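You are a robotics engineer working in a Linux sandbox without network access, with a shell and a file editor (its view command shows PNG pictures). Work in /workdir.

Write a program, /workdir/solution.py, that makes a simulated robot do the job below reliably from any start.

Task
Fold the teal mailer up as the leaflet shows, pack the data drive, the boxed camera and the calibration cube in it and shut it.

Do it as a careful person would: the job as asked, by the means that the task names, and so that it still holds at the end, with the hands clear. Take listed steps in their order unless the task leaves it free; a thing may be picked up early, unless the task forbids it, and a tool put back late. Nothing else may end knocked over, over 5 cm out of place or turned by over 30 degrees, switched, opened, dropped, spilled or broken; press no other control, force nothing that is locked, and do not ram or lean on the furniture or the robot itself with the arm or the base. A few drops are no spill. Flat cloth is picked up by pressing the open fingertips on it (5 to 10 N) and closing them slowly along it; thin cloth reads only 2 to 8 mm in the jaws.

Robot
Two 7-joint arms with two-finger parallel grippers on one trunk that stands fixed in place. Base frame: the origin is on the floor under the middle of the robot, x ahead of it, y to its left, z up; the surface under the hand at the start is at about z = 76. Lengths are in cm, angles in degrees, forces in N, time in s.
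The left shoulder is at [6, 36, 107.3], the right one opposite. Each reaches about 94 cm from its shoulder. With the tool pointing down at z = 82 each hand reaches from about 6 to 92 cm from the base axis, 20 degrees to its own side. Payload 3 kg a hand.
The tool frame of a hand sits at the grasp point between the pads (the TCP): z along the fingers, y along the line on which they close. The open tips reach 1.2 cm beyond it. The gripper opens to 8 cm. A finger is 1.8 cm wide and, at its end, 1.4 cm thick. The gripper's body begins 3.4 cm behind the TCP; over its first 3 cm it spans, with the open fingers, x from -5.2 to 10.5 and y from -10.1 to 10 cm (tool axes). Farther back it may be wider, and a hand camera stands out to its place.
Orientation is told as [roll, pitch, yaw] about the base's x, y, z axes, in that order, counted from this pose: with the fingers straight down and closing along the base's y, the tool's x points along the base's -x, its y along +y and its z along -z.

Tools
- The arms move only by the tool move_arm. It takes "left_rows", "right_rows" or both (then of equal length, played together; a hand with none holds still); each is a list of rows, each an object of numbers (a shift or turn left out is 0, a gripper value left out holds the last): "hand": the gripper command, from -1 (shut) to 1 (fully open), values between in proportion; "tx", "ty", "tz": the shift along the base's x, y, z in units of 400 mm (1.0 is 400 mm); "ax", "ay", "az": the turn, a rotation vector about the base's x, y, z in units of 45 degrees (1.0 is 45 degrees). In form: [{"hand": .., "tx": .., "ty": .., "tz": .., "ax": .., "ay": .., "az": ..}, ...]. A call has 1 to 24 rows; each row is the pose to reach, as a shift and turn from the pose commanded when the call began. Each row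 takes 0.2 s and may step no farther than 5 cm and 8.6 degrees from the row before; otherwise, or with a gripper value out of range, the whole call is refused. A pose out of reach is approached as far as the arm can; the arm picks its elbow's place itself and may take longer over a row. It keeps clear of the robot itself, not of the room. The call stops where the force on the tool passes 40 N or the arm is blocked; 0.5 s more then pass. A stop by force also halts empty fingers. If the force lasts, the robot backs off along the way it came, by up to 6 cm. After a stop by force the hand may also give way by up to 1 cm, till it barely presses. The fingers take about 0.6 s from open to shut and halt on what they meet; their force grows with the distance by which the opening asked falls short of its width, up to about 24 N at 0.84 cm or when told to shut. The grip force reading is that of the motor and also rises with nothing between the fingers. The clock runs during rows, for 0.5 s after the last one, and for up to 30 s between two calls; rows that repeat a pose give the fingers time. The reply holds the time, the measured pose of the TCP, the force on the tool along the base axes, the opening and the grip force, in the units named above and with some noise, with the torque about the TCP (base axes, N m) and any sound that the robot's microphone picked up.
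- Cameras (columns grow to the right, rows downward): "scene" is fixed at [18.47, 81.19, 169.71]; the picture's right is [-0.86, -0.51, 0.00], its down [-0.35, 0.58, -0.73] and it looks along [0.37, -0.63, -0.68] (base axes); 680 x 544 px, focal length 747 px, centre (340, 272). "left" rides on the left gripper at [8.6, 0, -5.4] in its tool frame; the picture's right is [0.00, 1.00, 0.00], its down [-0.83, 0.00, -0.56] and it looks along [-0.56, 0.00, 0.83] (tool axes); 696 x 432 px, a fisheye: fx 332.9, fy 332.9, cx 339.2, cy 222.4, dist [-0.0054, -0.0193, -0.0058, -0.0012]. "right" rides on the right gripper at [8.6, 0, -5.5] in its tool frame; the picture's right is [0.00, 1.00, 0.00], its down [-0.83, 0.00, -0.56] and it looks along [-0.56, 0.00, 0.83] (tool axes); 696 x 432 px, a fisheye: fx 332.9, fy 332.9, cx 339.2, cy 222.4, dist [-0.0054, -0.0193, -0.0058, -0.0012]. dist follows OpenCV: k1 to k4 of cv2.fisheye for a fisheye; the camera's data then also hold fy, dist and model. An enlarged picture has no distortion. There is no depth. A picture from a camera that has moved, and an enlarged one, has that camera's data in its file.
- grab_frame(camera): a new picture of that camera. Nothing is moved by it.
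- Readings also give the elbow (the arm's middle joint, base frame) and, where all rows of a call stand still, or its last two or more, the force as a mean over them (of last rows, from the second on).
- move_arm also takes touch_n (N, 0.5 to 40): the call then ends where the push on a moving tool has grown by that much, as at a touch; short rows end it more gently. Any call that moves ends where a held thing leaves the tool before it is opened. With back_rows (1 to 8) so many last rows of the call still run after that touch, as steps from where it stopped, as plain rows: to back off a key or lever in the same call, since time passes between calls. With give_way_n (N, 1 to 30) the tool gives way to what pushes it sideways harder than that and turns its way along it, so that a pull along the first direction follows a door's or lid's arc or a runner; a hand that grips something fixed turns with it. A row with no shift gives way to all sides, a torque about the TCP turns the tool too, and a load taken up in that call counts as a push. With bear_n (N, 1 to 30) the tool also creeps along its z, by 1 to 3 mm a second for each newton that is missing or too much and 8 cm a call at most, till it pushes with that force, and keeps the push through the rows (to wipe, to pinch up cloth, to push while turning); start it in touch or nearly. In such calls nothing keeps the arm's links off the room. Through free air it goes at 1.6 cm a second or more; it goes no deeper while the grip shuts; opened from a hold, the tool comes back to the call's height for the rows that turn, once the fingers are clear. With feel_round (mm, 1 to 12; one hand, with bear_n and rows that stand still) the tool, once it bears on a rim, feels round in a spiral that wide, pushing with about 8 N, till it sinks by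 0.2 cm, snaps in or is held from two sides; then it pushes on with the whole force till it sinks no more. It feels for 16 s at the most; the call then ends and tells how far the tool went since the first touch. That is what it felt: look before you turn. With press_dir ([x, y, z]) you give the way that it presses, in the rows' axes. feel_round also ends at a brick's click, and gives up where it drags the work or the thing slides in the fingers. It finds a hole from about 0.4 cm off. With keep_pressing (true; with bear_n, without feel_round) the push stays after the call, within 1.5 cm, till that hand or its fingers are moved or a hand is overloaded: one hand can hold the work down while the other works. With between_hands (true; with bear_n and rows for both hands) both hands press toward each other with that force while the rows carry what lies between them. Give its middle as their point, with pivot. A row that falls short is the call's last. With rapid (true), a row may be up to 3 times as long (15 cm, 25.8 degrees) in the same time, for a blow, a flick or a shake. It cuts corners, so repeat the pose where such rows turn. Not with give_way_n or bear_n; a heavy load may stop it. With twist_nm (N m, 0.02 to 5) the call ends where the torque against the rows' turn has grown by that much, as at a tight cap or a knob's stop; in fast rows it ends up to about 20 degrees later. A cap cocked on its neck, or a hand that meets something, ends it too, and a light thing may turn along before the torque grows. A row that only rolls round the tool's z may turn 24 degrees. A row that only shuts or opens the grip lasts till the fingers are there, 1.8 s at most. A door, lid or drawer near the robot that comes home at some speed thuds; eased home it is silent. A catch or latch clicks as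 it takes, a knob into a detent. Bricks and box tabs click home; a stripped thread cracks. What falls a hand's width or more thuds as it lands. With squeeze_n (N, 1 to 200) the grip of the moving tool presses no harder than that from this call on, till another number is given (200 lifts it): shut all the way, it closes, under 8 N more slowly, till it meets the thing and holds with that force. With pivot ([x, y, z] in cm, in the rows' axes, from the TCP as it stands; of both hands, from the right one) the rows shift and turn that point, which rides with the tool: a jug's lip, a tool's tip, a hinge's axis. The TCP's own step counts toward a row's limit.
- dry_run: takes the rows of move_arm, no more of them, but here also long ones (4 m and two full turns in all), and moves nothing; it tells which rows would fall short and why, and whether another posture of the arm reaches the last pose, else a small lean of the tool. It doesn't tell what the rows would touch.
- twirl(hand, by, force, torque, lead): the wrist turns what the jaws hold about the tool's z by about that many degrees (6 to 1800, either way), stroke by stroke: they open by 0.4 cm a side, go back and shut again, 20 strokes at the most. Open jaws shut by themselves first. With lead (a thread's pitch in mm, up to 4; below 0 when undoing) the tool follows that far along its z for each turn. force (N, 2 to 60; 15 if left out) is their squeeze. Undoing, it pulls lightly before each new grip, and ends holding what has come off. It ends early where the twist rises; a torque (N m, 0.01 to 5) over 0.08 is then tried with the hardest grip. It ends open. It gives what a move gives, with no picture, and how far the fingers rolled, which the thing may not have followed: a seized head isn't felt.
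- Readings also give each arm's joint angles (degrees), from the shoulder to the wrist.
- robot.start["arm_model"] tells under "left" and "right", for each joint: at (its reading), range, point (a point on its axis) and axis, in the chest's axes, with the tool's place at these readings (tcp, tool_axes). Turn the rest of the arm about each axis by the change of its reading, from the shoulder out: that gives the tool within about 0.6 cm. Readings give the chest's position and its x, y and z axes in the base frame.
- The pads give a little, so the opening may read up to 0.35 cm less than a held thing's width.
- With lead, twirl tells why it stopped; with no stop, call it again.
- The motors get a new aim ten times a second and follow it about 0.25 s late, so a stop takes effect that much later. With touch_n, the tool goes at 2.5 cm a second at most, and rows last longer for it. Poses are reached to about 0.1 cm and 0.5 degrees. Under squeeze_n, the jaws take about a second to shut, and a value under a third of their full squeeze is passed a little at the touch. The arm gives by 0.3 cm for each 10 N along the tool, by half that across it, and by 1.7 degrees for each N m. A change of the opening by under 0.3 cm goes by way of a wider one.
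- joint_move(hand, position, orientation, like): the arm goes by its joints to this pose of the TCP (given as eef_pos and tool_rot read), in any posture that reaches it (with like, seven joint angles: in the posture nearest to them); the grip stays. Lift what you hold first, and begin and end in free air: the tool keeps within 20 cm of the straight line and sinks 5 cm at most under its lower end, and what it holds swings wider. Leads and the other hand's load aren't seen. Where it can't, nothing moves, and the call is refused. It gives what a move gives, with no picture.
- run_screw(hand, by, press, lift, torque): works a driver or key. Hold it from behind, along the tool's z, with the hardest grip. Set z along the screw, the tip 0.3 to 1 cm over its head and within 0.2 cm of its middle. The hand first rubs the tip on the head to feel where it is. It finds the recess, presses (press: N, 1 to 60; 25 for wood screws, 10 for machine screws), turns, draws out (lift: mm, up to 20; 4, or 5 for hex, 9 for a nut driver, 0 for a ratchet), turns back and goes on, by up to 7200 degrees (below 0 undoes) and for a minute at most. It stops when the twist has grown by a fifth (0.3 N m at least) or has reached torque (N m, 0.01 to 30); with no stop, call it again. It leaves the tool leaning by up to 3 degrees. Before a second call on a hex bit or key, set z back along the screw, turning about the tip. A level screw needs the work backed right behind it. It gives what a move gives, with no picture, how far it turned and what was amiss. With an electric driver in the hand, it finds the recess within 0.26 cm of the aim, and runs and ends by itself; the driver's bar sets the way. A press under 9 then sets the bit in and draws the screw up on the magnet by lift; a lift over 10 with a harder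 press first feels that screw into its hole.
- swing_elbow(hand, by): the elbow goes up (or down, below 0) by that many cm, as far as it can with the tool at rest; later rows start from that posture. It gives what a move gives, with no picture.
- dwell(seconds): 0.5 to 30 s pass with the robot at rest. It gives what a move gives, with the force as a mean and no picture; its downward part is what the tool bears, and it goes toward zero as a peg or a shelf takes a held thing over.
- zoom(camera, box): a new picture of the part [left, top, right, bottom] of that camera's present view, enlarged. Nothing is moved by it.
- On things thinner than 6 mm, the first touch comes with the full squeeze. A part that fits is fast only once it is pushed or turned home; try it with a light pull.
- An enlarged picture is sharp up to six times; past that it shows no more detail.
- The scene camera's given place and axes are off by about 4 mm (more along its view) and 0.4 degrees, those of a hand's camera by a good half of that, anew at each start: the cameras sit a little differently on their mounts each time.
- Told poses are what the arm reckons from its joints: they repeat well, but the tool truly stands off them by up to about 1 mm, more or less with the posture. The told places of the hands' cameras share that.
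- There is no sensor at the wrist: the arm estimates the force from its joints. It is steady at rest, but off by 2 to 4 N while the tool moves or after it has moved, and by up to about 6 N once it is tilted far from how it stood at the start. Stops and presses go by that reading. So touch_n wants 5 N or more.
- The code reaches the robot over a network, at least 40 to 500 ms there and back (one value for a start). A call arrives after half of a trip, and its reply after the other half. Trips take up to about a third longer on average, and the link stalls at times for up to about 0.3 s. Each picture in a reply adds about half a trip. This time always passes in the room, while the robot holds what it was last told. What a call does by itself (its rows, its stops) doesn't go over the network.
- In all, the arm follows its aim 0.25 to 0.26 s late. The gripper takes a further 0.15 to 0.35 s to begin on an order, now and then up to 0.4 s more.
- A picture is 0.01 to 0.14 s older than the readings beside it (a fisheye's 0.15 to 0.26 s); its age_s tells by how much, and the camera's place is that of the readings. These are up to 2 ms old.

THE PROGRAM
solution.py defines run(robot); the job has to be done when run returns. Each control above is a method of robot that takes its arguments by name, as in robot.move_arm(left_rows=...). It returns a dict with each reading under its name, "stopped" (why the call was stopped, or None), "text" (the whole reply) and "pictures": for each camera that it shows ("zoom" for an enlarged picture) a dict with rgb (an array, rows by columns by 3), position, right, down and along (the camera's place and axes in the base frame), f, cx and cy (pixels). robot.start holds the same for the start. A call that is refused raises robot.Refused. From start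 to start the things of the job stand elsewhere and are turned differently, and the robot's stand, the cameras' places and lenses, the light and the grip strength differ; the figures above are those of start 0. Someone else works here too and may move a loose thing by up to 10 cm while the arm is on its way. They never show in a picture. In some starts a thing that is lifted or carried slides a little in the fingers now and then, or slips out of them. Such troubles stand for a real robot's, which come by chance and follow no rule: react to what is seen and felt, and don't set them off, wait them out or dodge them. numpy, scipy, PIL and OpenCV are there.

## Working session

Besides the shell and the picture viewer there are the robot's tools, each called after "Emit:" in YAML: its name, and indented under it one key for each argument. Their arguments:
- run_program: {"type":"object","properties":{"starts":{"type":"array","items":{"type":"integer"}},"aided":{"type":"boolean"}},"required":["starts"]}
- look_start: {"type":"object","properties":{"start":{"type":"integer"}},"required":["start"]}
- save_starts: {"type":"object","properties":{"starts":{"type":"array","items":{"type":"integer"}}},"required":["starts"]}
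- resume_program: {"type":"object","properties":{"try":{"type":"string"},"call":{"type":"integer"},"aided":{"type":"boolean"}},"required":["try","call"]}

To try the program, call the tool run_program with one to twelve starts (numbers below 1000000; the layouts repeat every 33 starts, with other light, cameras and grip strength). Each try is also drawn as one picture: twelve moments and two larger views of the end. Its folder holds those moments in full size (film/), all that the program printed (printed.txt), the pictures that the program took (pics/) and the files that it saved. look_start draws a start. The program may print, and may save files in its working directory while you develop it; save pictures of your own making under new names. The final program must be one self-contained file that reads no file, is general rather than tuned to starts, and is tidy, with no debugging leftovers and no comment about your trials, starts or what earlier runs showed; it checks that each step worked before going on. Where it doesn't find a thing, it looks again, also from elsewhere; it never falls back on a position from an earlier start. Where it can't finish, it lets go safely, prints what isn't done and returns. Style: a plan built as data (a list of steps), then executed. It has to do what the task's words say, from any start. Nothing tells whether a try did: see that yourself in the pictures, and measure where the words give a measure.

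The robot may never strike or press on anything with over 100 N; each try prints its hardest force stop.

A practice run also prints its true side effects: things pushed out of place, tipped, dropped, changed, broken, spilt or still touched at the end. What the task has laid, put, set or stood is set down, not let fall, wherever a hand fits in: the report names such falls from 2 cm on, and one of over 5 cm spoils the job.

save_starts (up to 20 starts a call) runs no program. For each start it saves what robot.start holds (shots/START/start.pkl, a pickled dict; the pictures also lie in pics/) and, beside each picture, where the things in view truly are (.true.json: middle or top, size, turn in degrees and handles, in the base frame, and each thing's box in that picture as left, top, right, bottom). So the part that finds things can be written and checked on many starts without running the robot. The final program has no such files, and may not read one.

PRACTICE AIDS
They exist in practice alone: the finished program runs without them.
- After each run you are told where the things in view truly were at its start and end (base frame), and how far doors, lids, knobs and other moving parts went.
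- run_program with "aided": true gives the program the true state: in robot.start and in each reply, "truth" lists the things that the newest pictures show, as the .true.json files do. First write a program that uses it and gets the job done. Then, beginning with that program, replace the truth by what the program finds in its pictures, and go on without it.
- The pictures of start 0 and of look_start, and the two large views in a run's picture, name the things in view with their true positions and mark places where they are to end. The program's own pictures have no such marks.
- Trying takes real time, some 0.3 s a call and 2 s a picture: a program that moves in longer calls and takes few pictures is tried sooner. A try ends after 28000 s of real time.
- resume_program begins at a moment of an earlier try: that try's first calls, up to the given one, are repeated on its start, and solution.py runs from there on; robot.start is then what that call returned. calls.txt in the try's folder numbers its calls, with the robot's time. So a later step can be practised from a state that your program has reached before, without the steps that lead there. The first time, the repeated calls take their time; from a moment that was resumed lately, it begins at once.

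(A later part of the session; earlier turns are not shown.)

View /tmp/m.png

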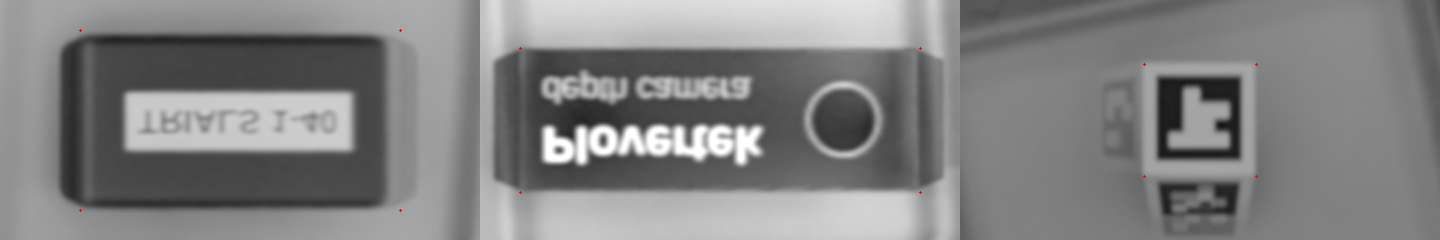

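```bash
cd /workdir/dev; ls -la; cat b.sh; wc -l p*.py aid2.py
```

```text
total 292
drwxr-xr-x 3 agent agent  4096 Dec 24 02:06 .
drwxr-xr-x 8 agent agent  4096 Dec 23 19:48 ..
-rw-r--r-- 1 agent agent  4212 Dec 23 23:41 aid.py
-rw-r--r-- 1 agent agent  8593 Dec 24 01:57 aid2.py
-rwxr-xr-x 1 agent agent   375 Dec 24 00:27 b.sh
-rw-r--r-- 1 agent agent  3567 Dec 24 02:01 dry.py
-rw-r--r-- 1 agent agent   866 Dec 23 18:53 e1.py
-rw-r--r-- 1 agent agent  1356 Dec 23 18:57 e2.py
-rw-r--r-- 1 agent agent  1062 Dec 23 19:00 e3.py
-rw-r--r-- 1 agent agent  1693 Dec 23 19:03 e4.py
-rw-r--r-- 1 agent agent  1428 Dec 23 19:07 e4b.py
-rw-r--r-- 1 agent agent  1090 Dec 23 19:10 e5.py
-rw-r--r-- 1 agent agent  1696 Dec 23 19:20 e6.py
-rw-r--r-- 1 agent agent   684 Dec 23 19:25 e7.py
-rw-r--r-- 1 agent agent  1258 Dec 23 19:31 e8.py
-rw-r--r-- 1 agent agent  2248 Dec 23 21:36 emu.py
-rw-r--r-- 1 agent agent  1658 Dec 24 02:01 g2.py
-rw-r--r-- 1 agent agent   534 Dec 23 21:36 k1.py
-rw-r--r-- 1 agent agent   951 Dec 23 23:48 k2.py
-rw-r--r-- 1 agent agent  2706 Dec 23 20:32 kin.py
-rw-r--r-- 1 agent agent  2343 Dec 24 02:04 lab.py
-rw-r--r-- 1 agent agent   935 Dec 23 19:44 lay.py
-rw-r--r-- 1 agent agent  4390 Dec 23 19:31 lib0.py
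-rw-r--r-- 1 agent agent   336 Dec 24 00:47 mkres.py
-rw-r--r-- 1 agent agent  1434 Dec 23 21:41 model.py
-rw-r--r-- 1 agent agent   396 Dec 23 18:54 mont.py
drwxr-xr-x 2 agent agent  4096 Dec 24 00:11 old
-rw-r--r-- 1 agent agent  5315 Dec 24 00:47 p0_geo.py
-rw-r--r-- 1 agent agent 11245 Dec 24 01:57 p1_arm.py
-rw-r--r-- 1 agent agent  8774 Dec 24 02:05 p2_see.py
-rw-r--r-- 1 agent agent 14769 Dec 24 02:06 p3_eyes.py
-rw-r--r-- 1 agent agent 30217 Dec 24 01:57 p4_job.py
-rw-r--r-- 1 agent agent  2816 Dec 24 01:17 p5_plan.py
-rw-r--r-- 1 agent agent  1122 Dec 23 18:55 rect.py
-rw-r--r-- 1 agent agent  1007 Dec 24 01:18 res.py
-rw-r--r-- 1 agent agent 12354 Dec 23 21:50 s1.py
-rw-r--r-- 1 agent agent  5802 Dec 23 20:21 s1_old.py
-rw-r--r-- 1 agent agent  4321 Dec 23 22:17 s2.py
-rw-r--r-- 1 agent agent  5331 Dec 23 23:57 s3.py
-rw-r--r-- 1 agent agent   202 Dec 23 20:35 t1.py
-rw-r--r-- 1 agent agent   359 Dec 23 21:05 t2.py
-rw-r--r-- 1 agent agent   310 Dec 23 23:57 t3.py
-rw-r--r-- 1 agent agent   522 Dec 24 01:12 tc.py
-rw-r--r-- 1 agent agent   754 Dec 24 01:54 tcal.py
-rw-r--r-- 1 agent agent  2062 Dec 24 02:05 tf.py
-rw-r--r-- 1 agent agent  2199 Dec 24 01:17 tm.py
-rw-r--r-- 1 agent agent  3712 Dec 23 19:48 view.py
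-rw-r--r-- 1 agent agent  1005 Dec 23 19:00 xl.py
#!/bin/bash
# b.sh truth|own|final [extra files]
cd /workdir/dev; m=$1; shift
cat p0_geo.py p1_arm.py p2_see.py p3_eyes.py p4_job.py p5_plan.py > ../solution.py
if [ $m != final ]; then
  if [ $m = truth ]; then echo "TRUTH = True" >> ../solution.py; else echo "TRUTH = False" >> ../solution.py; fi
  cat aid2.py "$@" >> ../solution.py
fi
python -m py_compile ../solution.py
  165 p0_geo.py
  209 p1_arm.py
  171 p2_see.py
  278 p3_eyes.py
  632 p4_job.py
   67 p5_plan.py
  130 aid2.py
 1652 total
```

```bash
cd /workdir/dev; cat p0_geo.py p1_arm.py
```

```text
import math
import re
from collections import namedtuple

import cv2
import numpy as np
from scipy import ndimage, optimize
from scipy.spatial.transform import Rotation

LEFT, RIGHT = 1, -1
NAME = {LEFT: "left", RIGHT: "right"}
TABLE = 76.0


class Trouble(Exception):
    """A step has not done what it should."""


def require(condition, complaint):
    if not condition:
        raise Trouble(complaint)


# ---------------------------------------------------------------- geometry

def vec(*x):
    return np.array(x, float)


def sin(deg):
    return math.sin(math.radians(deg))


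def cos(deg):
    return math.cos(math.radians(deg))


def shift(*xyz):
    pose = np.eye(4)
    pose[:3, 3] = xyz
    return pose


def turn(axis, deg, about=(0, 0, 0)):
    pose = np.eye(4)
    pose[:3, :3] = Rotation.from_rotvec(np.multiply(axis, deg), degrees=True).as_matrix()
    pose[:3, 3] = about - pose[:3, :3] @ about
    return pose


def rx(deg):
    return turn((1, 0, 0), deg)


def ry(deg):
    return turn((0, 1, 0), deg)


def rz(deg):
    return turn((0, 0, 1), deg)


def apply(pose, points):
    return np.asarray(points, float) @ pose[:3, :3].T + pose[:3, 3]


def inv(pose):
    return np.linalg.inv(pose)


def rotvec(a, b):
    """The turn that takes pose a to pose b, in degrees about the base's axes."""
    return Rotation.from_matrix(b[:3, :3] @ a[:3, :3].T).as_rotvec(degrees=True)


def heading(pose):
    return math.degrees(math.atan2(pose[1, 0], pose[0, 0]))


def wrap(deg, period=360):
    return (deg + period / 2) % period - period / 2


def sweep(first, last, step):
    """Values from first (left out) to last, no farther apart than step."""
    return np.linspace(first, last, max(1, math.ceil(abs(last - first) / step)) + 1)[1:]


# ---------------------------------------------------------------- the mailer
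# Mailer axes: origin on the table under the middle of the base, u towards the
# lid, v to the left, w up.  Outlines are those of the flat blank, in cm.

CARD = 0.3
HINGE_U, HINGE_V = 5.65, 9.33        # creases round the base
WALL = 5.78                          # height of a wall above its crease
EAR_V, WING_V = 8.99, 8.16           # creases of the ears and the wings
LID_U, TUCK_U = 11.46, 22.4          # creases of the lid and the tuck
TOP_V, INNER_V, END_V = 15.13, 15.8, 21.4


def mirrored(half):
    return half + [(u, -v) for u, v in reversed(half)]


def make_panels():
    """name -> (parent, a point on the crease, the crease's axis, outline)"""
    notch = [(-11.43 + 1.05 * cos(a), 1.05 * sin(a)) for a in (15, 50, 90)]
    panels = {
        "base": (None, (0, 0), (0, 0, 0), mirrored([(-HINGE_U, HINGE_V), (HINGE_U, HINGE_V)])),
        "front": ("base", (-HINGE_U, 0), (0, 1, 0), mirrored(notch + [(-11.43, EAR_V), (-HINGE_U, EAR_V)])),
        "back": ("base", (HINGE_U, 0), (0, -1, 0), mirrored([(HINGE_U, EAR_V), (LID_U, EAR_V)])),
        "lid": ("back", (LID_U, 0), (0, -1, 0), mirrored([(LID_U, WING_V), (TUCK_U, WING_V)])),
        "tuck": ("lid", (TUCK_U, 0), (0, -1, 0),
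                 mirrored([(TUCK_U, 7.7), (25.5, 7.7), (26.5, 7.43), (27.23, 6.7), (27.5, 5.7)])),
    }
    ear = [(11.2, EAR_V), (11.05, 11.7), (9.6, 14.2), (6.3, 14.2), (5.95, 13.8), (5.95, EAR_V)]
    wing = [(21.6, WING_V), (20.0, 13.07), (16.4, 13.07), (14.2, 11.8), (12.7, 10.2), (11.8, 8.6), (11.8, WING_V)]
    for s in (LEFT, RIGHT):
        for name, parent, v, outline in (
                ("front ear", "front", EAR_V, [(-u, v) for u, v in ear]),
                ("back ear", "back", EAR_V, ear),
                ("wing", "lid", WING_V, wing),
                ("outer", "base", HINGE_V, [(-5.77, HINGE_V), (-5.77, TOP_V), (5.77, TOP_V), (5.77, HINGE_V)]),
                ("top", ("outer", s), TOP_V, [(-5.4, TOP_V), (-5.4, INNER_V), (5.4, INNER_V), (5.4, TOP_V)]),
                ("inner", ("top", s), INNER_V, [(-5.4, INNER_V), (-5.07, END_V), (5.07, END_V), (5.4, INNER_V)])):
            panels[name, s] = (parent, (0, s * v), (s, 0, 0), [(a, s * b) for a, b in outline])
    return panels


PANELS = make_panels()


def unfold(angles):
    """For each panel, the pose that carries it from the flat blank to its place at these crease angles."""
    poses = {}
    for name, (parent, point, axis, _) in PANELS.items():
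        own = turn(axis, angles.get(name, 0.0), vec(*point, CARD / 2))
        poses[name] = own if parent is None else poses[parent] @ own
    return poses


# ---------------------------------------------------------------- the hands

DOWN = np.diag([-1.0, 1.0, -1.0, 1.0])
TIP = 1.2            # from the grasp point to the fingertips
FINGER = 1.4         # a finger's thickness
HALF_PAD = 0.88      # half of a finger's width
OPEN = 8.0
LENS = (8.6, 0, -5.4)


def along_u(side, lean=0.0, tilt=0.0):
    """Jaws closing along u, camera outward; lean is outward, tilt is towards the lid."""
    return ry(tilt) @ rx(-side * lean) @ rz(-90 * side) @ DOWN


def along_v(side, lean=0.0, tilt=0.0, yaw=0.0):
    """Jaws closing along v, camera towards the robot unless turned by yaw."""
    return ry(tilt) @ rx(-side * lean) @ rz(yaw) @ DOWN


def put(attitude, point, own=(0, 0, TIP)):
    """The tool pose with this attitude that brings the tool's own point to the given point."""
    return shift(*point) @ attitude @ shift(*-vec(*own))



class Linkage:
    """The joints of one arm, to foresee the postures that a path takes it through."""

    SEEDS = [(*upper, wrist) for wrist in (-130, -20, 80) for upper in (
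        (45, 25, -25, 120, 35, 40), (20, 20, 0, 120, 0, 45), (-5, 30, 30, 120, -20, 45),
        (-25, 45, 55, 120, -45, 45), (-40, 70, 75, 115, -70, 60))]

    def __init__(self, model, chest):
        self.chest = vec(*chest)
        self.axes = np.array([a / np.linalg.norm(a) for a in np.array(model["axis"])])
        self.points, self.at = np.array(model["point"]), np.array(model["at"])
        self.low, self.high = np.array(model["range"]).T
        self.tool = shift(*model["tcp"])
        self.tool[:3, :3] = np.transpose(model["tool_axes"])
        self.shoulder = self.chest + self.points[0]
        self.span = sum(np.linalg.norm(self.points[b] - self.points[a]) for a, b in ((0, 3), (3, 4)))
        self.wrist = apply(inv(self.tool), self.points[4])

    def spare(self, pose):
        """How much farther the arm could stretch with the tool in this pose."""
        x, y, z = (self.shoulder - pose[:3, 3]) @ pose[:3, :3]
        return self.span - math.hypot(math.hypot(x, y) - math.hypot(*self.wrist[:2]), z - self.wrist[2])

    def forward(self, joints):
        """The tool's pose, a point on each joint and each joint's axis."""
        pose, points, axes = shift(*self.chest), [], []
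        for axis, point, angle in zip(self.axes, self.points, np.radians(joints - self.at)):
            points.append(pose[:3, :3] @ point + pose[:3, 3])
            axes.append(pose[:3, :3] @ axis)
            pose[:3, :3] = pose[:3, :3] @ cv2.Rodrigues(axis * angle)[0]
            pose[:3, 3] = points[-1] - pose[:3, :3] @ point
        return pose @ self.tool, np.array(points), np.array(axes)

    def follow(self, joints, goal, rounds=2):
        """The joints after the least motion that takes the tool to a goal near by."""
        for _ in range(rounds):
            pose, points, axes = self.forward(joints)
            rates = np.vstack([np.cross(axes, pose[:3, 3] - points).T / 100, axes.T])
            miss = np.r_[(goal - pose)[:3, 3] / 100, cv2.Rodrigues(goal[:3, :3] @ pose[:3, :3].T)[0].ravel()]
            change = np.degrees(rates.T @ np.linalg.solve(rates @ rates.T + 1e-4 * np.eye(6), miss))
            joints = np.clip(joints + change * min(1, 20 / (abs(change).max() + 1e-9)), self.low, self.high)
        return joints

    def balls(self, joints):
        """Centres and radii of balls that fill the arm from the elbow on."""
        pose, points, _ = self.forward(joints)
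        chain = [points[3], points[4], apply(pose, (0, 0, -22)), apply(pose, (0, 0, -13))]
        centres = np.vstack([np.linspace(a, b, n, endpoint=False) for a, b, n in zip(chain, chain[1:], (8, 2, 2))]
                            + [apply(pose, [(0, 0, -13), (0, -8, -7), (0, 0, -7), (0, 8, -7), (9, 0, -6)])])
        return centres, np.r_[[7.0] * 8, 6.0, 6.0, 5.5, 5.0, 4.5, 2.5, 2.5, 2.5, 2.0]

    def strain(self, joints, goal, other):
        """How near a posture is to each of the arm's limits: 0 is easy, 1 is at the limit."""
        pose, points, _ = self.forward(joints)
        centres, radii = self.balls(joints)
        apart = np.linalg.norm(centres[:, None] - other[0], axis=2) - radii[:, None] - other[1]
        return np.maximum(0, vec(
            np.linalg.norm((goal - pose)[:3, 3]) * 4,
            1 - min((joints - self.low).min(), (self.high - joints).min()) / 20,
            1 - joints[5] / 25,
            1 - apart[:13].min() / 12,
            1 - (np.hypot(*points[3][:2]) - 20) / 15,
            1 - (centres[:12, 2] - radii[:12] - TABLE).min() / 6))

    def best_start(self, path, other, now):
        """The posture at the path's first pose from which the arm follows the path most easily."""
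        trials = []
        for seed in [now] + self.SEEDS:
            start = self.follow(vec(*seed), path[0], 16)
            if any(abs(start - known).max() < 8 for _, known in trials):
                continue
            joints, worst = start, 0
            for pose in path:
                joints = self.follow(joints, pose)
                worst = np.maximum(worst, self.strain(joints, pose, other))
                if worst.max() > 3:
                    break
            trials.append(((worst ** 2).sum() + 0.001 * abs(start - now).max(), start))
        return min(trials, key=lambda trial: trial[0])


class Arms:
    """Both arms: turns poses into rows and keeps track of what was last commanded."""

    def __init__(self, robot):
        self.robot = robot
        self.reading, self.clicks = robot.start, 0
        self.aim = {side: self.pose(side) for side in NAME}
        self.gap = {side: min(OPEN, self.width(side)) for side in NAME}
        self.links = {side: Linkage(robot.start["arm_model"][name], robot.start["chest position"])
                      for side, name in NAME.items()}

    def pose(self, side):
        roll, pitch, yaw = self.reading[NAME[side] + "_tool_rot"]
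        return shift(*self.reading[NAME[side] + "_eef_pos"]) @ rz(yaw) @ ry(pitch) @ rx(roll) @ DOWN

    def force(self, side):
        return vec(*self.reading[NAME[side] + "_contact_force"])

    def joints(self, side):
        return vec(*self.reading[NAME[side] + "_joint angles"])

    def width(self, side):
        return self.reading[NAME[side] + "_grip_width"]

    def note(self, reply):
        self.reading = reply
        self.clicks += sum(line.count("click") for line in reply["text"].splitlines() if line.startswith("heard"))
        return reply

    @staticmethod
    def track(pose, gap, stops, step, swing):
        """Rows (pose, opening) through the stops; a stop is a pose or a pair of pose and opening."""
        rows = []
        for stop in stops:
            goal, goal_gap = stop if isinstance(stop, tuple) else (stop, gap)
            move, spin = goal[:3, 3] - pose[:3, 3], rotvec(pose, goal)
            count = max(1, math.ceil(max(np.linalg.norm(move) / step, np.linalg.norm(spin) / swing) - 1e-6))
            for k in np.arange(1, count + 1) / count:
                rows.append((shift(*(k * move)) @ turn(spin, k, pose[:3, 3]) @ pose, goal_gap))
            pose, gap = goal, goal_gap
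        return rows

    def play(self, paths, step=4.0, swing=8.0, patience=3, **options):
        """Moves the hands through their stops; tells whether they got to the end unstopped."""
        tracks = {side: self.track(self.aim[side], self.gap[side], stops, step, swing) for side, stops in paths.items()}
        length = max(map(len, tracks.values()))
        for rows in tracks.values():
            rows += rows[-1:] * (length - len(rows))
        for first in range(0, length, 24):
            call = {}
            for side, rows in tracks.items():
                start, call[NAME[side] + "_rows"] = self.aim[side], []
                for pose, gap in rows[first:first + 24]:
                    values = (*(pose[:3, 3] - start[:3, 3]) / 40, *rotvec(start, pose) / 45, gap / 4 - 1)
                    call[NAME[side] + "_rows"].append(
                        dict(zip(("tx", "ty", "tz", "ax", "ay", "az", "hand"), map(float, values))))
                    self.aim[side], self.gap[side] = pose, gap
            reply = self.note(self.robot.move_arm(**call, **options))
            short = any(np.linalg.norm((self.pose(side) - self.aim[side])[:3, 3])
                        > 0.8 + 0.04 * np.linalg.norm(self.force(side)) for side in paths)
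            if reply["stopped"] or short or "bear_n" in options:
                for side in paths:
                    self.aim[side] = self.pose(side)
                sprung = re.search(r"row (\d+) \((\w+) hand\): the held thing left", reply["stopped"] or "")
                if sprung and patience and self.gap[LEFT if sprung[2] == "left" else RIGHT] > 0:
                    # Card that was only being pushed has snapped off the fingers: go on.
                    rest = {side: rows[first + int(sprung[1]) - 1:] for side, rows in tracks.items()}
                    return self.play(rest, step, swing, patience - 1, **options)
                if reply["stopped"] or "bear_n" not in options:
                    return False
        return True

    def move(self, side, *stops, **options):
        self.move_both({side: stops}, **options)

    def move_both(self, paths, **options):
        if not self.play(paths, **options):
            reasons = [line for line in self.reading["text"].splitlines() if "reach" in line]
            raise Trouble(self.reading["stopped"] or " ".join(reasons) or "an arm did not get where it was sent")

    def touch(self, side, goal, force=6.0, step=0.3):
        """Goes towards the goal till the hand meets something; tells whether it did."""
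        self.play({side: [goal]}, step=step, touch_n=force)
        return bool(self.reading["stopped"])

    def bear(self, side, force, **options):
        """Presses down and keeps doing so."""
        self.play({side: [self.aim[side]] * 3}, bear_n=force, keep_pressing=True, press_dir=[0, 0, -1], **options)

    def jaws(self, side, gap, **options):
        self.move(side, (self.aim[side], gap), **options)
        return self.width(side)

    def prepare(self, side, stops, beside=()):
        """Takes, in free air, the posture that suits the stops to come and leaves the other hand room for its own."""
        start, link, now = self.aim[side], self.links[-side], self.joints(-side)
        path = [start] + [pose for pose, _ in self.track(start, 0, stops, 6, 12)]
        centres, radii = zip(link.balls(now), *[link.balls(link.follow(now, pose, 16)) for pose in beside])
        _, joints = self.links[side].best_start(path, (np.vstack(centres), np.hstack(radii)), self.joints(side))
        angles = Rotation.from_matrix((start @ inv(DOWN))[:3, :3]).as_euler("xyz", degrees=True)
        if abs(joints - self.joints(side)).max() > 10:
            self.note(self.robot.joint_move(hand=NAME[side], position=start[:3, 3].tolist(),
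                                            orientation=angles.tolist(), like=joints.tolist()))
            self.aim[side] = self.pose(side)
            require(not self.reading["stopped"], self.reading["stopped"])

    def wait(self, seconds):
        self.note(self.robot.dwell(seconds=seconds))

    def rise(self, side, height):
        """Takes the hand straight up from wherever it has come to rest."""
        self.aim[side] = self.pose(side)
        self.play({side: [shift(0, 0, 2) @ self.aim[side]]}, step=1)
        self.aim[side] = self.pose(side)
        self.move(side, shift(0, 0, height - 2) @ self.aim[side])

    def balls(self):
        """Centres and radii of balls that cover both arms with their fingers."""
        centres, radii = [], []
        for side, link in self.links.items():
            half = self.width(side) / 2
            fingers = [(0, way * (half + y), z) for way in (-1, 1) for y, z in ((0.7, 0.4), (1.1, -1.2), (2, -2.8))]
            arm = link.balls(self.joints(side))
            centres += [arm[0], apply(self.pose(side), fingers + [(0, y, -6) for y in (-4, 4)])]
            radii += [arm[1], [1.4] * 6 + [2.6] * 2]
        return np.vstack(centres), np.concatenate(radii)
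```

```bash
cd /workdir/dev; cat p2_see.py
```

```text
# ---------------------------------------------------------------- pictures

class Solid:
    """A prism with points along its edges; its sides show bare card except at the given creases."""

    def __init__(self, outline, low, high, creases=None):
        corners = np.array(outline, float)
        hull = cv2.convexHull(corners.astype(np.float32))[:, 0].astype(float)
        planes, bare = [(0, 0, 1, high), (0, 0, -1, -low)], [False, False]
        for a, b in zip(hull, np.roll(hull, -1, 0)):
            normal = vec(b[1] - a[1], a[0] - b[0]) / np.linalg.norm(b - a)
            planes.append((*normal, 0, normal @ a))
            bare.append(creases is not None and all(abs(normal @ (a - point)) > 0.01 for point in creases))
        self.planes = np.array(planes + planes[:1] * (12 - len(planes)), float)
        self.bare = np.array(bare + [False] * (12 - len(bare)))
        points, ways = [], []
        for a, b in zip(corners, np.roll(corners, -1, 0)):
            count = round(np.linalg.norm(b - a) / 0.6)
            for k in (np.arange(count) + 0.5) / max(count, 1):
                points += [(*(a + k * (b - a)), z) for z in (low, high)]
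                ways += [(*(b - a), 0)] * 2
        self.points, self.ways = np.array(points), np.array(ways)
        self.corners = np.array([(*corner, z) for corner in corners for z in (low, high)])
        middle = hull.mean(0)
        self.inside = np.array([(*(middle + 0.8 * (point[:2] - middle)), high) for point in points[::8]])


def creases_of(name):
    return [vec(*point) for child, (parent, point, _, _) in PANELS.items() if parent and name in (child, parent)]


SLABS = {name: Solid(panel[3], 0, CARD, creases_of(name)) for name, panel in PANELS.items()}


def mailer_parts(frame, bend):
    return {name: (frame @ pose, SLABS[name]) for name, pose in unfold(bend).items()}


def cast(parts, eye, rays):
    """For each ray: how far it runs, the part that it hits (-1 for none) and whether it hits bare card."""
    planes = np.array([solid.planes for _, solid in parts])
    poses = np.array([pose for pose, _ in parts])
    normals = planes[..., :3] @ poses[:, :3, :3].transpose(0, 2, 1)
    room = planes[..., 3] + (normals * (poses[:, None, :3, 3] - eye)).sum(-1)
    rate = (rays @ normals.reshape(-1, 3).T).reshape(len(rays), *room.shape) + 1e-12
    run = room / rate
    entries = np.where(rate < 0, run, -np.inf)
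    entry = entries.max(-1)
    entry[(entry > np.where(rate > 0, run, np.inf).min(-1)) | (entry < 0)] = np.inf
    index, part = np.arange(len(rays)), entry.argmin(1)
    depth = entry[index, part]
    bare = np.array([solid.bare for _, solid in parts])[part, entries[index, part].argmax(-1)]
    return depth, np.where(np.isfinite(depth), part, -1), bare


def unit(vectors):
    return vectors / (np.linalg.norm(vectors, axis=-1, keepdims=True) + 1e-12)


def ramp(x, low, high):
    return np.clip((x - low) / (high - low), 0, 1)


class View:
    """One picture, its camera, and the parts of the robot that may be in it."""

    def __init__(self, picture, balls, side=None):
        self.side, self.picture = side, picture
        self.told = shift(*picture["position"])
        self.told[:3, :3] = Rotation.from_matrix(
            np.transpose([picture[axis] for axis in ("right", "down", "along")])).as_matrix()
        self.pose = self.told
        outside = np.linalg.norm(balls[0] - self.told[:3, 3], axis=1) > balls[1] + 1
        self.balls = balls[0][outside], balls[1][outside]
        self.rgb = cv2.GaussianBlur(picture["rgb"].astype(np.float32), (0, 0), 0.7)
        red, green, blue = np.log(self.rgb + 4).transpose(2, 0, 1)
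        self.cool, self.blue = green - red, blue - green
        self.teal = ramp(self.cool, 0.2, 0.4) * ramp(-self.blue, -0.28, -0.16)
        self.wood = ramp(-self.cool, 0.1, 0.2) * ramp(self.cool, -0.58, -0.5) * ramp(-self.blue, 0.3, 0.45)
        self.mailer = self.teal - self.wood
        self.signal = self.rgb[..., 1] - self.rgb[..., 0]

    def project(self, points):
        x, y, z = np.moveaxis((points - self.pose[:3, 3]) @ self.pose[:3, :3], -1, 0)
        radius, camera = np.hypot(x, y) + 1e-9, self.picture
        angle = np.arctan2(radius, z)
        if camera.get("model") == "fisheye":
            out = angle * np.polyval([*camera["dist"][::-1], 1], angle ** 2)
        else:
            out = np.tan(angle)
        out = np.where(angle < 1.02, out, 99) / radius
        return camera["cx"] + camera["f"] * out * x, camera["cy"] + camera.get("fy", camera["f"]) * out * y

    def read(self, layer, points, beyond=0.0):
        """The values of a layer of the picture where these points appear."""
        column, row = self.project(points)
        return ndimage.map_coordinates(layer, [row - HALF_PIXEL, column - HALF_PIXEL], order=1, cval=beyond)

    def patch(self, layers, points):
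        """The same for several layers and a grid of points."""
        column, row = np.float32(self.project(points)) - HALF_PIXEL
        return cv2.remap(layers, column, row, cv2.INTER_LINEAR)

    def silhouette(self, parts):
        """The pixels that these parts cover."""
        mask = np.zeros(self.cool.shape, np.uint8)
        for pose, solid in parts.values():
            column, row = self.project(apply(pose, solid.points))
            for face in np.stack([column - HALF_PIXEL, row - HALF_PIXEL], -1).reshape(-1, 2, 2).transpose(1, 0, 2):
                cv2.fillPoly(mask, [(face * 8).astype(np.int32)], 1, shift=3)
        return mask

    def shows(self, points):
        """Which points are in the picture and not behind the robot."""
        column, row = self.project(points)
        rays, to_balls = points - self.pose[:3, 3], self.balls[0] - self.pose[:3, 3]
        along = unit(rays) @ to_balls.T
        behind = (along > 0) & (along < np.linalg.norm(rays, axis=-1)[..., None]) \
            & ((to_balls ** 2).sum(1) - along ** 2 < self.balls[1] ** 2)
        rows, columns = self.cool.shape
        return ~behind.any(-1) & (abs(column - columns / 2) < columns / 2 - 4) & (abs(row - rows / 2) < rows / 2 - 4)


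HALF_PIXEL = 0.5


class Outline:
    """The points at which a model's coloured faces should end in a view, and where they are seen to end."""

    def __init__(self, view, parts, names, signal, colour, reach):
        self.view, eye, listed = view, view.pose[:3, 3], list(parts.values())
        self.names = list(names)
        owner = np.concatenate([[list(parts).index(name)] * len(parts[name][1].points) for name in names])
        points = self.place(parts)
        ways = np.vstack([parts[name][1].ways @ parts[name][0][:3, :3].T for name in names])
        rays, far = unit(points - eye), np.linalg.norm(points - eye, axis=1)
        across = unit(np.cross(rays, ways))
        pixel = 1 / view.picture["f"]
        depth, part, bare = (x.reshape(2, -1) for x in cast(
            listed, eye, np.vstack([rays + across * k * pixel for k in (-0.5, 0.5)])))
        own, void = (part == owner) & ~bare, (part < 0) | bare
        keep = (own & void[::-1]).any(0) & (depth > far - 1).all(0) & view.shows(points)
        self.keep, self.owner = keep, owner[keep]
        self.across = (across * np.where(own[0], 1, -1)[:, None])[keep]
        steps = np.arange(-reach - 2, reach + 2.1, 0.5)
        lines = points[keep, None] + (self.across * far[keep, None] * pixel)[:, None] * steps[:, None]
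        values, tint, hue = view.read(signal, lines, np.nan), view.read(colour, lines), view.read(view.cool, lines)
        fall = np.nan_to_num(values[:, :-2] - values[:, 2:])
        worth = np.minimum(fall[:, 3:-3], 25) + 0.05 * fall[:, 3:-3]
        worth *= (fall[:, 3:-3] >= np.maximum(fall[:, 2:-4], fall[:, 4:-2])) * ramp(tint[:, :-8], 0.2, 0.7)
        worth *= ramp(hue[:, :-8] - np.minimum(hue[:, 6:-2], hue[:, 8:]), 0.05, 0.2)
        index = np.arange(len(worth))
        best = (worth * np.exp(-(steps[4:-4] / reach) ** 2)).argmax(1)
        before, peak, after = (fall[index, best + k] for k in (2, 3, 4))
        self.offset = steps[4 + best] + 0.25 * (after - before) / np.maximum(2 * peak - before - after, 1e-3)
        self.found = worth[index, best] > 3.5
        self.pixel = pixel
        self.inner = self.across @ view.pose[:3, :3]

    def place(self, parts):
        return np.vstack([apply(parts[name][0], parts[name][1].points) for name in self.names])

    def misses(self, parts, pose):
        """How far, in pixels, each point of the model in this state is off the edge that was found for it."""
        rays = unit((self.place(parts)[self.keep] - pose[:3, 3]) @ pose[:3, :3])
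        return ((rays * self.inner).sum(1) / self.pixel - self.offset)[self.found]

    def support(self, within=1.5):
        return self.found & (abs(self.offset) < within)
```

```bash
cd /workdir/dev; cat p3_eyes.py
```

```text
CREASES = [name for name in PANELS if name != "base"]
FLOOR = TABLE + 0.37                       # in the tray or in the box
LIKE = -1
ANYWHERE = (57, 14, 0), (9, 11, 17)        # the middle and the steps to each side of a search of the whole table


def orange(view):
    return ramp(-view.cool, 0.38, 0.5)


def navy(view):
    return ramp(view.cool + view.blue, 0.05, 0.25) * ramp(view.blue, 0.0, 0.1) * ramp(view.cool, -0.05, 0.03)


def grey(view):
    return ramp(-np.hypot(view.cool, view.blue), -0.5, -0.3)


# mark: a rectangle in the middle of the top face, with the contrast that its edges have at the least;
# depth, behind: where it is gripped, from the middle of its top; route: the fingertips' way in the box.
Item = namedtuple("Item", "name size colour mark contrast depth behind route")
DRIVE = Item("data drive", (8.0, 4.5, 1.8), orange, (5.65, 1.45), 0.4, 1.0, 0.6, ((0.5, -2.9, 1.85),))
CAMERA = Item("boxed camera", (10.0, 3.6, 2.6), navy, (10.0, 3.6), 0.15, 1.1, 0.8,
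              ((0, 2.4, 2.4), (0, -0.8, 2.4), (0, 3.4, 2.4), (0.4, 3.4, 1.9)))
CUBE = Item("calibration cube", (2.8, 2.8, 2.8), grey, (2.1, 2.1), 0.8, 0.9, 0.0, ((-1, -0.5, 3.15),))


def lying(x, y, yaw, z=TABLE):
    return shift(x, y, z) @ rz(yaw)


def carried_by(name):
    """The panel and all panels that hang on it."""
    return [name] + [panel for child in CREASES if PANELS[child][0] == name for panel in carried_by(child)]


def bent_to(bend, name, angle):
    """These creases with one of them changed; a side wall is upright only when it is doubled over."""
    bend = {**bend, name: angle}
    if name[0] == "outer":
        bend["top", name[1]] = np.interp(angle, (30, 45, 80), (0, 42, 86))
        bend["inner", name[1]] = np.interp(angle, (30, 45, 80), (0, 45, 94))
    return bend


def softened(misses, scale):
    """Misses, with those far beyond the scale counting for little."""
    return np.sign(misses) * scale * np.sqrt(np.log1p((misses / scale) ** 2))


def spread(points, places):
    """The points, in base axes, at each of the places (x, y, yaw) on the table."""
    turned = (points[:, 0] + 1j * points[:, 1]) * np.exp(1j * np.radians(places[:, 2:]))
    return np.stack([turned.real + places[:, :1], turned.imag + places[:, 1:2],
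                     np.broadcast_to(points[:, 2] + TABLE, turned.shape)], -1)


def grid(middle, steps, counts):
    axes = [m + step * np.arange(-count, count + 1) for m, step, count in zip(middle, steps, counts)]
    return np.stack(np.meshgrid(*axes, indexing="ij"), -1).reshape(-1, len(axes))


class Eyes:
    """Finds things by fitting their models to the pictures."""

    def __init__(self, robot, arms):
        self.robot, self.arms = robot, arms
        self.mounts = {side: np.zeros(6) for side in NAME}

    @staticmethod
    def mounted(view, mount):
        return view.told @ shift(*mount[:3]) @ turn(mount[3:], 1)

    def grab(self, side=None):
        """A new view from a hand's camera, or from the fixed one."""
        camera = NAME.get(side, "scene")
        view = View(self.robot.grab_frame(camera=camera)["pictures"][camera], self.arms.balls(), side)
        if side:
            view.pose = self.mounted(view, self.mounts[side])
        return view

    @staticmethod
    def outlines(views, parts, names, reach):
        return [Outline(view, parts, names, view.signal, view.teal, reach) for view in views]

    def support(self, views, frame, bend, names=PANELS):
        """The share of the model's outline that lies on edges in the pictures."""
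        found = np.concatenate([o.support() for o in self.outlines(views, mailer_parts(frame, bend), names, 3)])
        return found.sum() / (len(found) + 10)

    @staticmethod
    def search(views, bend, middle, counts):
        """The place, round about the given one, at which the mailer covers the most teal."""
        points = np.vstack([apply(pose, solid.inside) for pose, solid in mailer_parts(np.eye(4), bend).values()])
        for steps in ((3, 3, 10), (1, 1, 3), (0.4, 0.4, 1)):
            places, counts = grid(middle, steps, counts), (3, 3, 4)
            spots = spread(points, places)
            middle = places[sum(view.read(view.mailer, spots).sum(1) for view in views).argmax()]
        return lying(*middle)

    def fit(self, views, frame, bend, creases, names=PANELS, reaches=(8, 4, 2.5)):
        """Refines the mailer's place and these creases till the outline of the named panels lies on the edges."""
        def state(x):
            return frame @ lying(*x[:3], 0), {**bend, **{name: bend[name] + d for name, d in zip(creases, x[3:])}}

        def misses(x):
            parts = mailer_parts(*state(x))
            return np.concatenate([o.misses(parts, o.view.pose) for o in outlines] + [x[:3], x[3:] / 6])

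        x = np.zeros(3 + len(creases))
        for reach in reaches:
            outlines = self.outlines(views, mailer_parts(*state(x)), names, reach)
            x = optimize.least_squares(misses, x, loss="cauchy", f_scale=reach / 4, max_nfev=8).x
        return state(x)

    def merit(self, views, frame, bend, names):
        """How well the mailer in this state covers the teal, and the named panels lie on edges."""
        parts = mailer_parts(frame, bend)
        cover = sum(cv2.sumElems(view.mailer * view.silhouette(parts))[0] for view in views)
        return cover / 25 + sum((o.found * np.exp(-(o.offset / 2.5) ** 2) - 0.4).sum()
                                for o in self.outlines(views, parts, names, 4))

    def scan(self, views, frame, bend, name):
        """Sets one crease to about the expected angle, unless another agrees clearly better with the pictures."""
        def best(angles):
            return max((self.merit(views, frame, bent_to(bend, name, angle), carried_by(name))
                        - min(12, 0.1 * (angle - bend[name]) ** 2), angle) for angle in angles)

        near = np.arange(-3, 3.1)
        return bent_to(bend, name, max(best(bend[name] + near), best(best(np.arange(-16, 125, 4.0))[1] + near))[1])

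    def settle(self, views, frame, bend, creases):
        """The mailer's state, from a fair guess of its place; the listed creases may be at any angle."""
        moved = {panel for name in creases for panel in carried_by(name)}
        frame, _ = self.fit(views, frame, bend, [], [name for name in PANELS if name not in moved], (14, 8, 4))
        loose = list(dict.fromkeys([*creases, "back", "front"]))
        for name in loose:
            bend = self.scan(views, frame, bend, name)
        loose += [("outer", s) for s in NAME if ("outer", s) not in loose]
        return self.fit(views, frame, bend, loose, reaches=(6, 3, 2.5))

    def measure(self, views, frame, bend, creases):
        """The mailer's place and creases, or None if no state of it agrees with the pictures."""
        states = [self.settle(views, frame, bend, creases)]
        for guess in range(4):
            if self.support(views, *states[-1]) > 0.7:
                break
            start = states[-1] if guess % 2 else (frame, bend)
            if guess != 1:
                start = self.search(views, start[1], (*frame[:2, 3], heading(frame)), (6, 6, 5)), start[1]
            states.append(self.settle(views, *start, creases))
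        best = max(states, key=lambda state: self.merit(views, *state, PANELS))
        return best if self.support(views, *best) > 0.5 else None

    @staticmethod
    def confirms(view, frame, bend):
        """Whether the mailer covers clearly less teal at no place round about than where it is believed to be."""
        def cover(place):
            return cv2.sumElems(view.mailer * view.silhouette(mailer_parts(place, bend)))[0]

        near = max(cover(frame @ shift(*way, 0)) for way in grid((0, 0), (0.5, 0.5), (1, 1)))
        far = max(cover(frame @ shift(*way, 0)) for way in grid((0, 0), (1.6, 1.6), (1, 1)) if way.any())
        return near > max(far, 0)

    @staticmethod
    def match(view, item, poses, reach, cell, blur):
        """How like the item the picture is at best, and where; each pose may slide by reach along its top face."""
        layers = np.dstack([np.log(view.rgb + 12), item.colour(view)])
        counts = np.ceil((np.array(item.size[:2]) / 2 + reach + blur) / cell).astype(int)
        face = grid((0, 0, item.size[2]), (cell, cell, 0), (*counts, 0)).reshape(*2 * counts + 1, 3)
        within, spread_by, best = (abs(face[..., :2]) <= reach).all(-1), max(1, round(blur / cell)), (0, poses[0])

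        def mean(layer, *lengths):
            return cv2.blur(layer, [2 * round(length / cell / 2) + 1 for length in lengths[::-1]])

        for pose in poses:
            patch = view.patch(layers, apply(pose, face))
            score = within * np.maximum(0, mean(patch[..., 3], *item.size[:2]))
            for axis in (0, 1):
                step = np.roll(patch[..., :3], spread_by, axis) - np.roll(patch[..., :3], -spread_by, axis)
                edge = np.linalg.norm(mean(step, *np.multiply(item.mark, (axis, 1 - axis)) * 0.85), axis=-1)
                edge, half = edge / (edge + item.contrast), round(item.mark[axis] / 2 / cell)
                score *= np.sqrt(np.roll(edge, half, axis) * np.roll(edge, -half, axis))
            if score.max() > best[0]:
                best = score.max(), pose @ shift(*face.reshape(-1, 3)[score.argmax(), :2], 0)
        return best

    def find(self, view, item, near, reach):
        """The pose of the middle of the item's underside, if it is seen within reach of this point."""
        _, pose = self.match(view, item, [lying(*near[:2], yaw, FLOOR) for yaw in range(0, 180, 5)], reach, 0.2, 0.2)
        if view.read(view.wood, apply(pose, grid((0, 0, 0), np.add(item.size, 2) / 2, (1, 1, 0)))).mean() > 0.6:
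            pose[2, 3] = TABLE
        score, pose = self.match(view, item, [pose @ rz(yaw) for yaw in np.arange(-6, 6.1, 0.5)], 0.6, 0.04, 0.12)
        self.score = score
        return pose if score > LIKE else None

    def calibrate(self, views, frame):
        """Finds how the hands' cameras really sit, from views of the flat blank; tells where that lies."""
        def poses(x):
            return [self.mounted(view, x[3:9] if view.side == LEFT else x[9:]) for view in views]

        def misses(x):
            parts = mailer_parts(frame @ lying(*x[:3], 0), {})
            off = np.concatenate([o.misses(parts, pose) for o, pose in zip(outlines, poses(x))])
            return np.r_[softened(off, reach / 4), x[3:] * np.tile((5, 5, 5, 12, 12, 12), 2)]

        x = np.zeros(15)
        for reach in (10, 5, 3, 2.5):
            for view, pose in zip(views, poses(x)):
                view.pose = pose
            outlines = self.outlines(views, mailer_parts(frame @ lying(*x[:3], 0), {}), PANELS, reach)
            x = optimize.least_squares(misses, x, max_nfev=10).x
        self.mounts = {LEFT: x[3:9], RIGHT: x[9:]}
        return frame @ lying(*x[:3], 0)


class TableMap:
    """Where the table is and where it is bare, the mailer's own place counting as bare."""

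    CELL, CORNER, SHAPE = 0.5, vec(15, -70), (210, 290)

    def __init__(self, views, frame):
        cells = np.dstack([np.indices(self.SHAPE).transpose(1, 2, 0) * self.CELL + self.CORNER,
                           np.full(self.SHAPE, TABLE)])
        wood = np.any([view.read(view.wood, cells) > 0.5 for view in views], 0)
        blank = np.zeros(self.SHAPE, np.uint8)
        for _, _, _, outline in PANELS.values():
            corners = (apply(frame, [(*corner, 0) for corner in outline])[:, :2] - self.CORNER) / self.CELL
            cv2.fillPoly(blank, [corners[:, ::-1].round().astype(np.int32)], 1)
        blank = ndimage.binary_dilation(blank)
        labels, _ = ndimage.label(ndimage.binary_opening(ndimage.binary_closing(wood | blank), iterations=2))
        bare = labels == np.bincount(labels[blank & (labels > 0)]).argmax()
        table = np.zeros(self.SHAPE, np.uint8)
        top = ndimage.binary_opening(bare & wood & ~ndimage.binary_dilation(blank), iterations=2)
        cv2.fillPoly(table, [cv2.convexHull(np.argwhere(top)[:, ::-1].astype(np.int32))], 1)
        self.inward = ndimage.distance_transform_edt(table) * self.CELL
        self.room = ndimage.distance_transform_edt(bare | (self.inward < 1.6)) * self.CELL

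    def read(self, layer, points):
        return ndimage.map_coordinates(layer, np.moveaxis((points[..., :2] - self.CORNER) / self.CELL, -1, 0), order=1)

    def best_place(self, frame, needs):
        """The handiest place that meets these needs and that the mailer can be slid to."""
        now = vec(*frame[:2, 3], heading(frame))
        places = np.vstack([now, grid((53, 16, 0), (1, 1, 4), (14, 18, 5))])
        points, needed = needs.room * (1, 1, 0), needs.room[:, 2]
        cost = (((places - (53, 9, 0)) / (5, 8, 6)) ** 2).sum(1)
        cost += 40 * np.maximum(0, 0.8 - self.read(self.inward, spread(needs.feet, places)).min(1)) ** 2
        cost += 10 * np.maximum(0, needed - self.read(self.room, spread(points, places))).max(1) ** 2
        for side, point, distance in needs.reach:
            out = spread(np.array([point]), places)[:, 0, :2] - (SHOULDER[0], side * SHOULDER[1])
            cost += 4 * np.maximum(0, np.linalg.norm(out, axis=1) - distance) ** 2
        on_way = np.minimum(np.minimum(needed, 1.3), self.read(self.room, spread(points, now[None])))
        pinch, lack = vec(-HINGE_U, 0, 0)[None], 0
        for k in np.arange(1, 8) / 8:
            between = now + k * (places - now)
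            between[:, :2] += (k * spread(pinch, places) + (1 - k) * spread(pinch, now[None])
                               - spread(pinch, between))[:, 0, :2]
            lack = np.maximum(lack, (on_way - self.read(self.room, spread(points, between))).max(1))
        cost += 15 * lack ** 2
        cost[0] -= 1
        return lying(*places[cost.argmin()])


# What a place has to offer: points (u, v, radius) with bare table round them, points that must be on the table,
# and points with the farthest that they may be from a shoulder.
Needs = namedtuple("Needs", "room feet reach")
SHOULDER = 6, 36
WING_ROOM = [(6.4, s * 13.0, 7.0) for s in NAME]
LID_ROOM = [(u, s * v, room) for u, v, room in ((25.5, 3, 4.0), (25, 6, 2.0)) for s in NAME]
FLAT_ROOM = [(u, v, 1.8) for name in PANELS if name not in carried_by("lid")
             for u, v, _ in (*SLABS[name].corners[::2], *SLABS[name].points[::10])]
BLANK = Needs(np.array(FLAT_ROOM + LID_ROOM + WING_ROOM), np.array([(u, v, 0) for u in (-5.8, 5.8) for v in (-20, 20)]),
              [(LEFT, (22.2, 3, 0), 78.0)])
BOX = Needs(np.array([(u, v, 7.0) for u in (-3, 0, 5.7) for v in (-9.5, 9.5)] + WING_ROOM),
            np.array([(u, v, 0) for u in (-5.0, 5.8) for v in (-9.5, 9.5)]), [(RIGHT, (0, 3.4, 0), 79.0)])
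```

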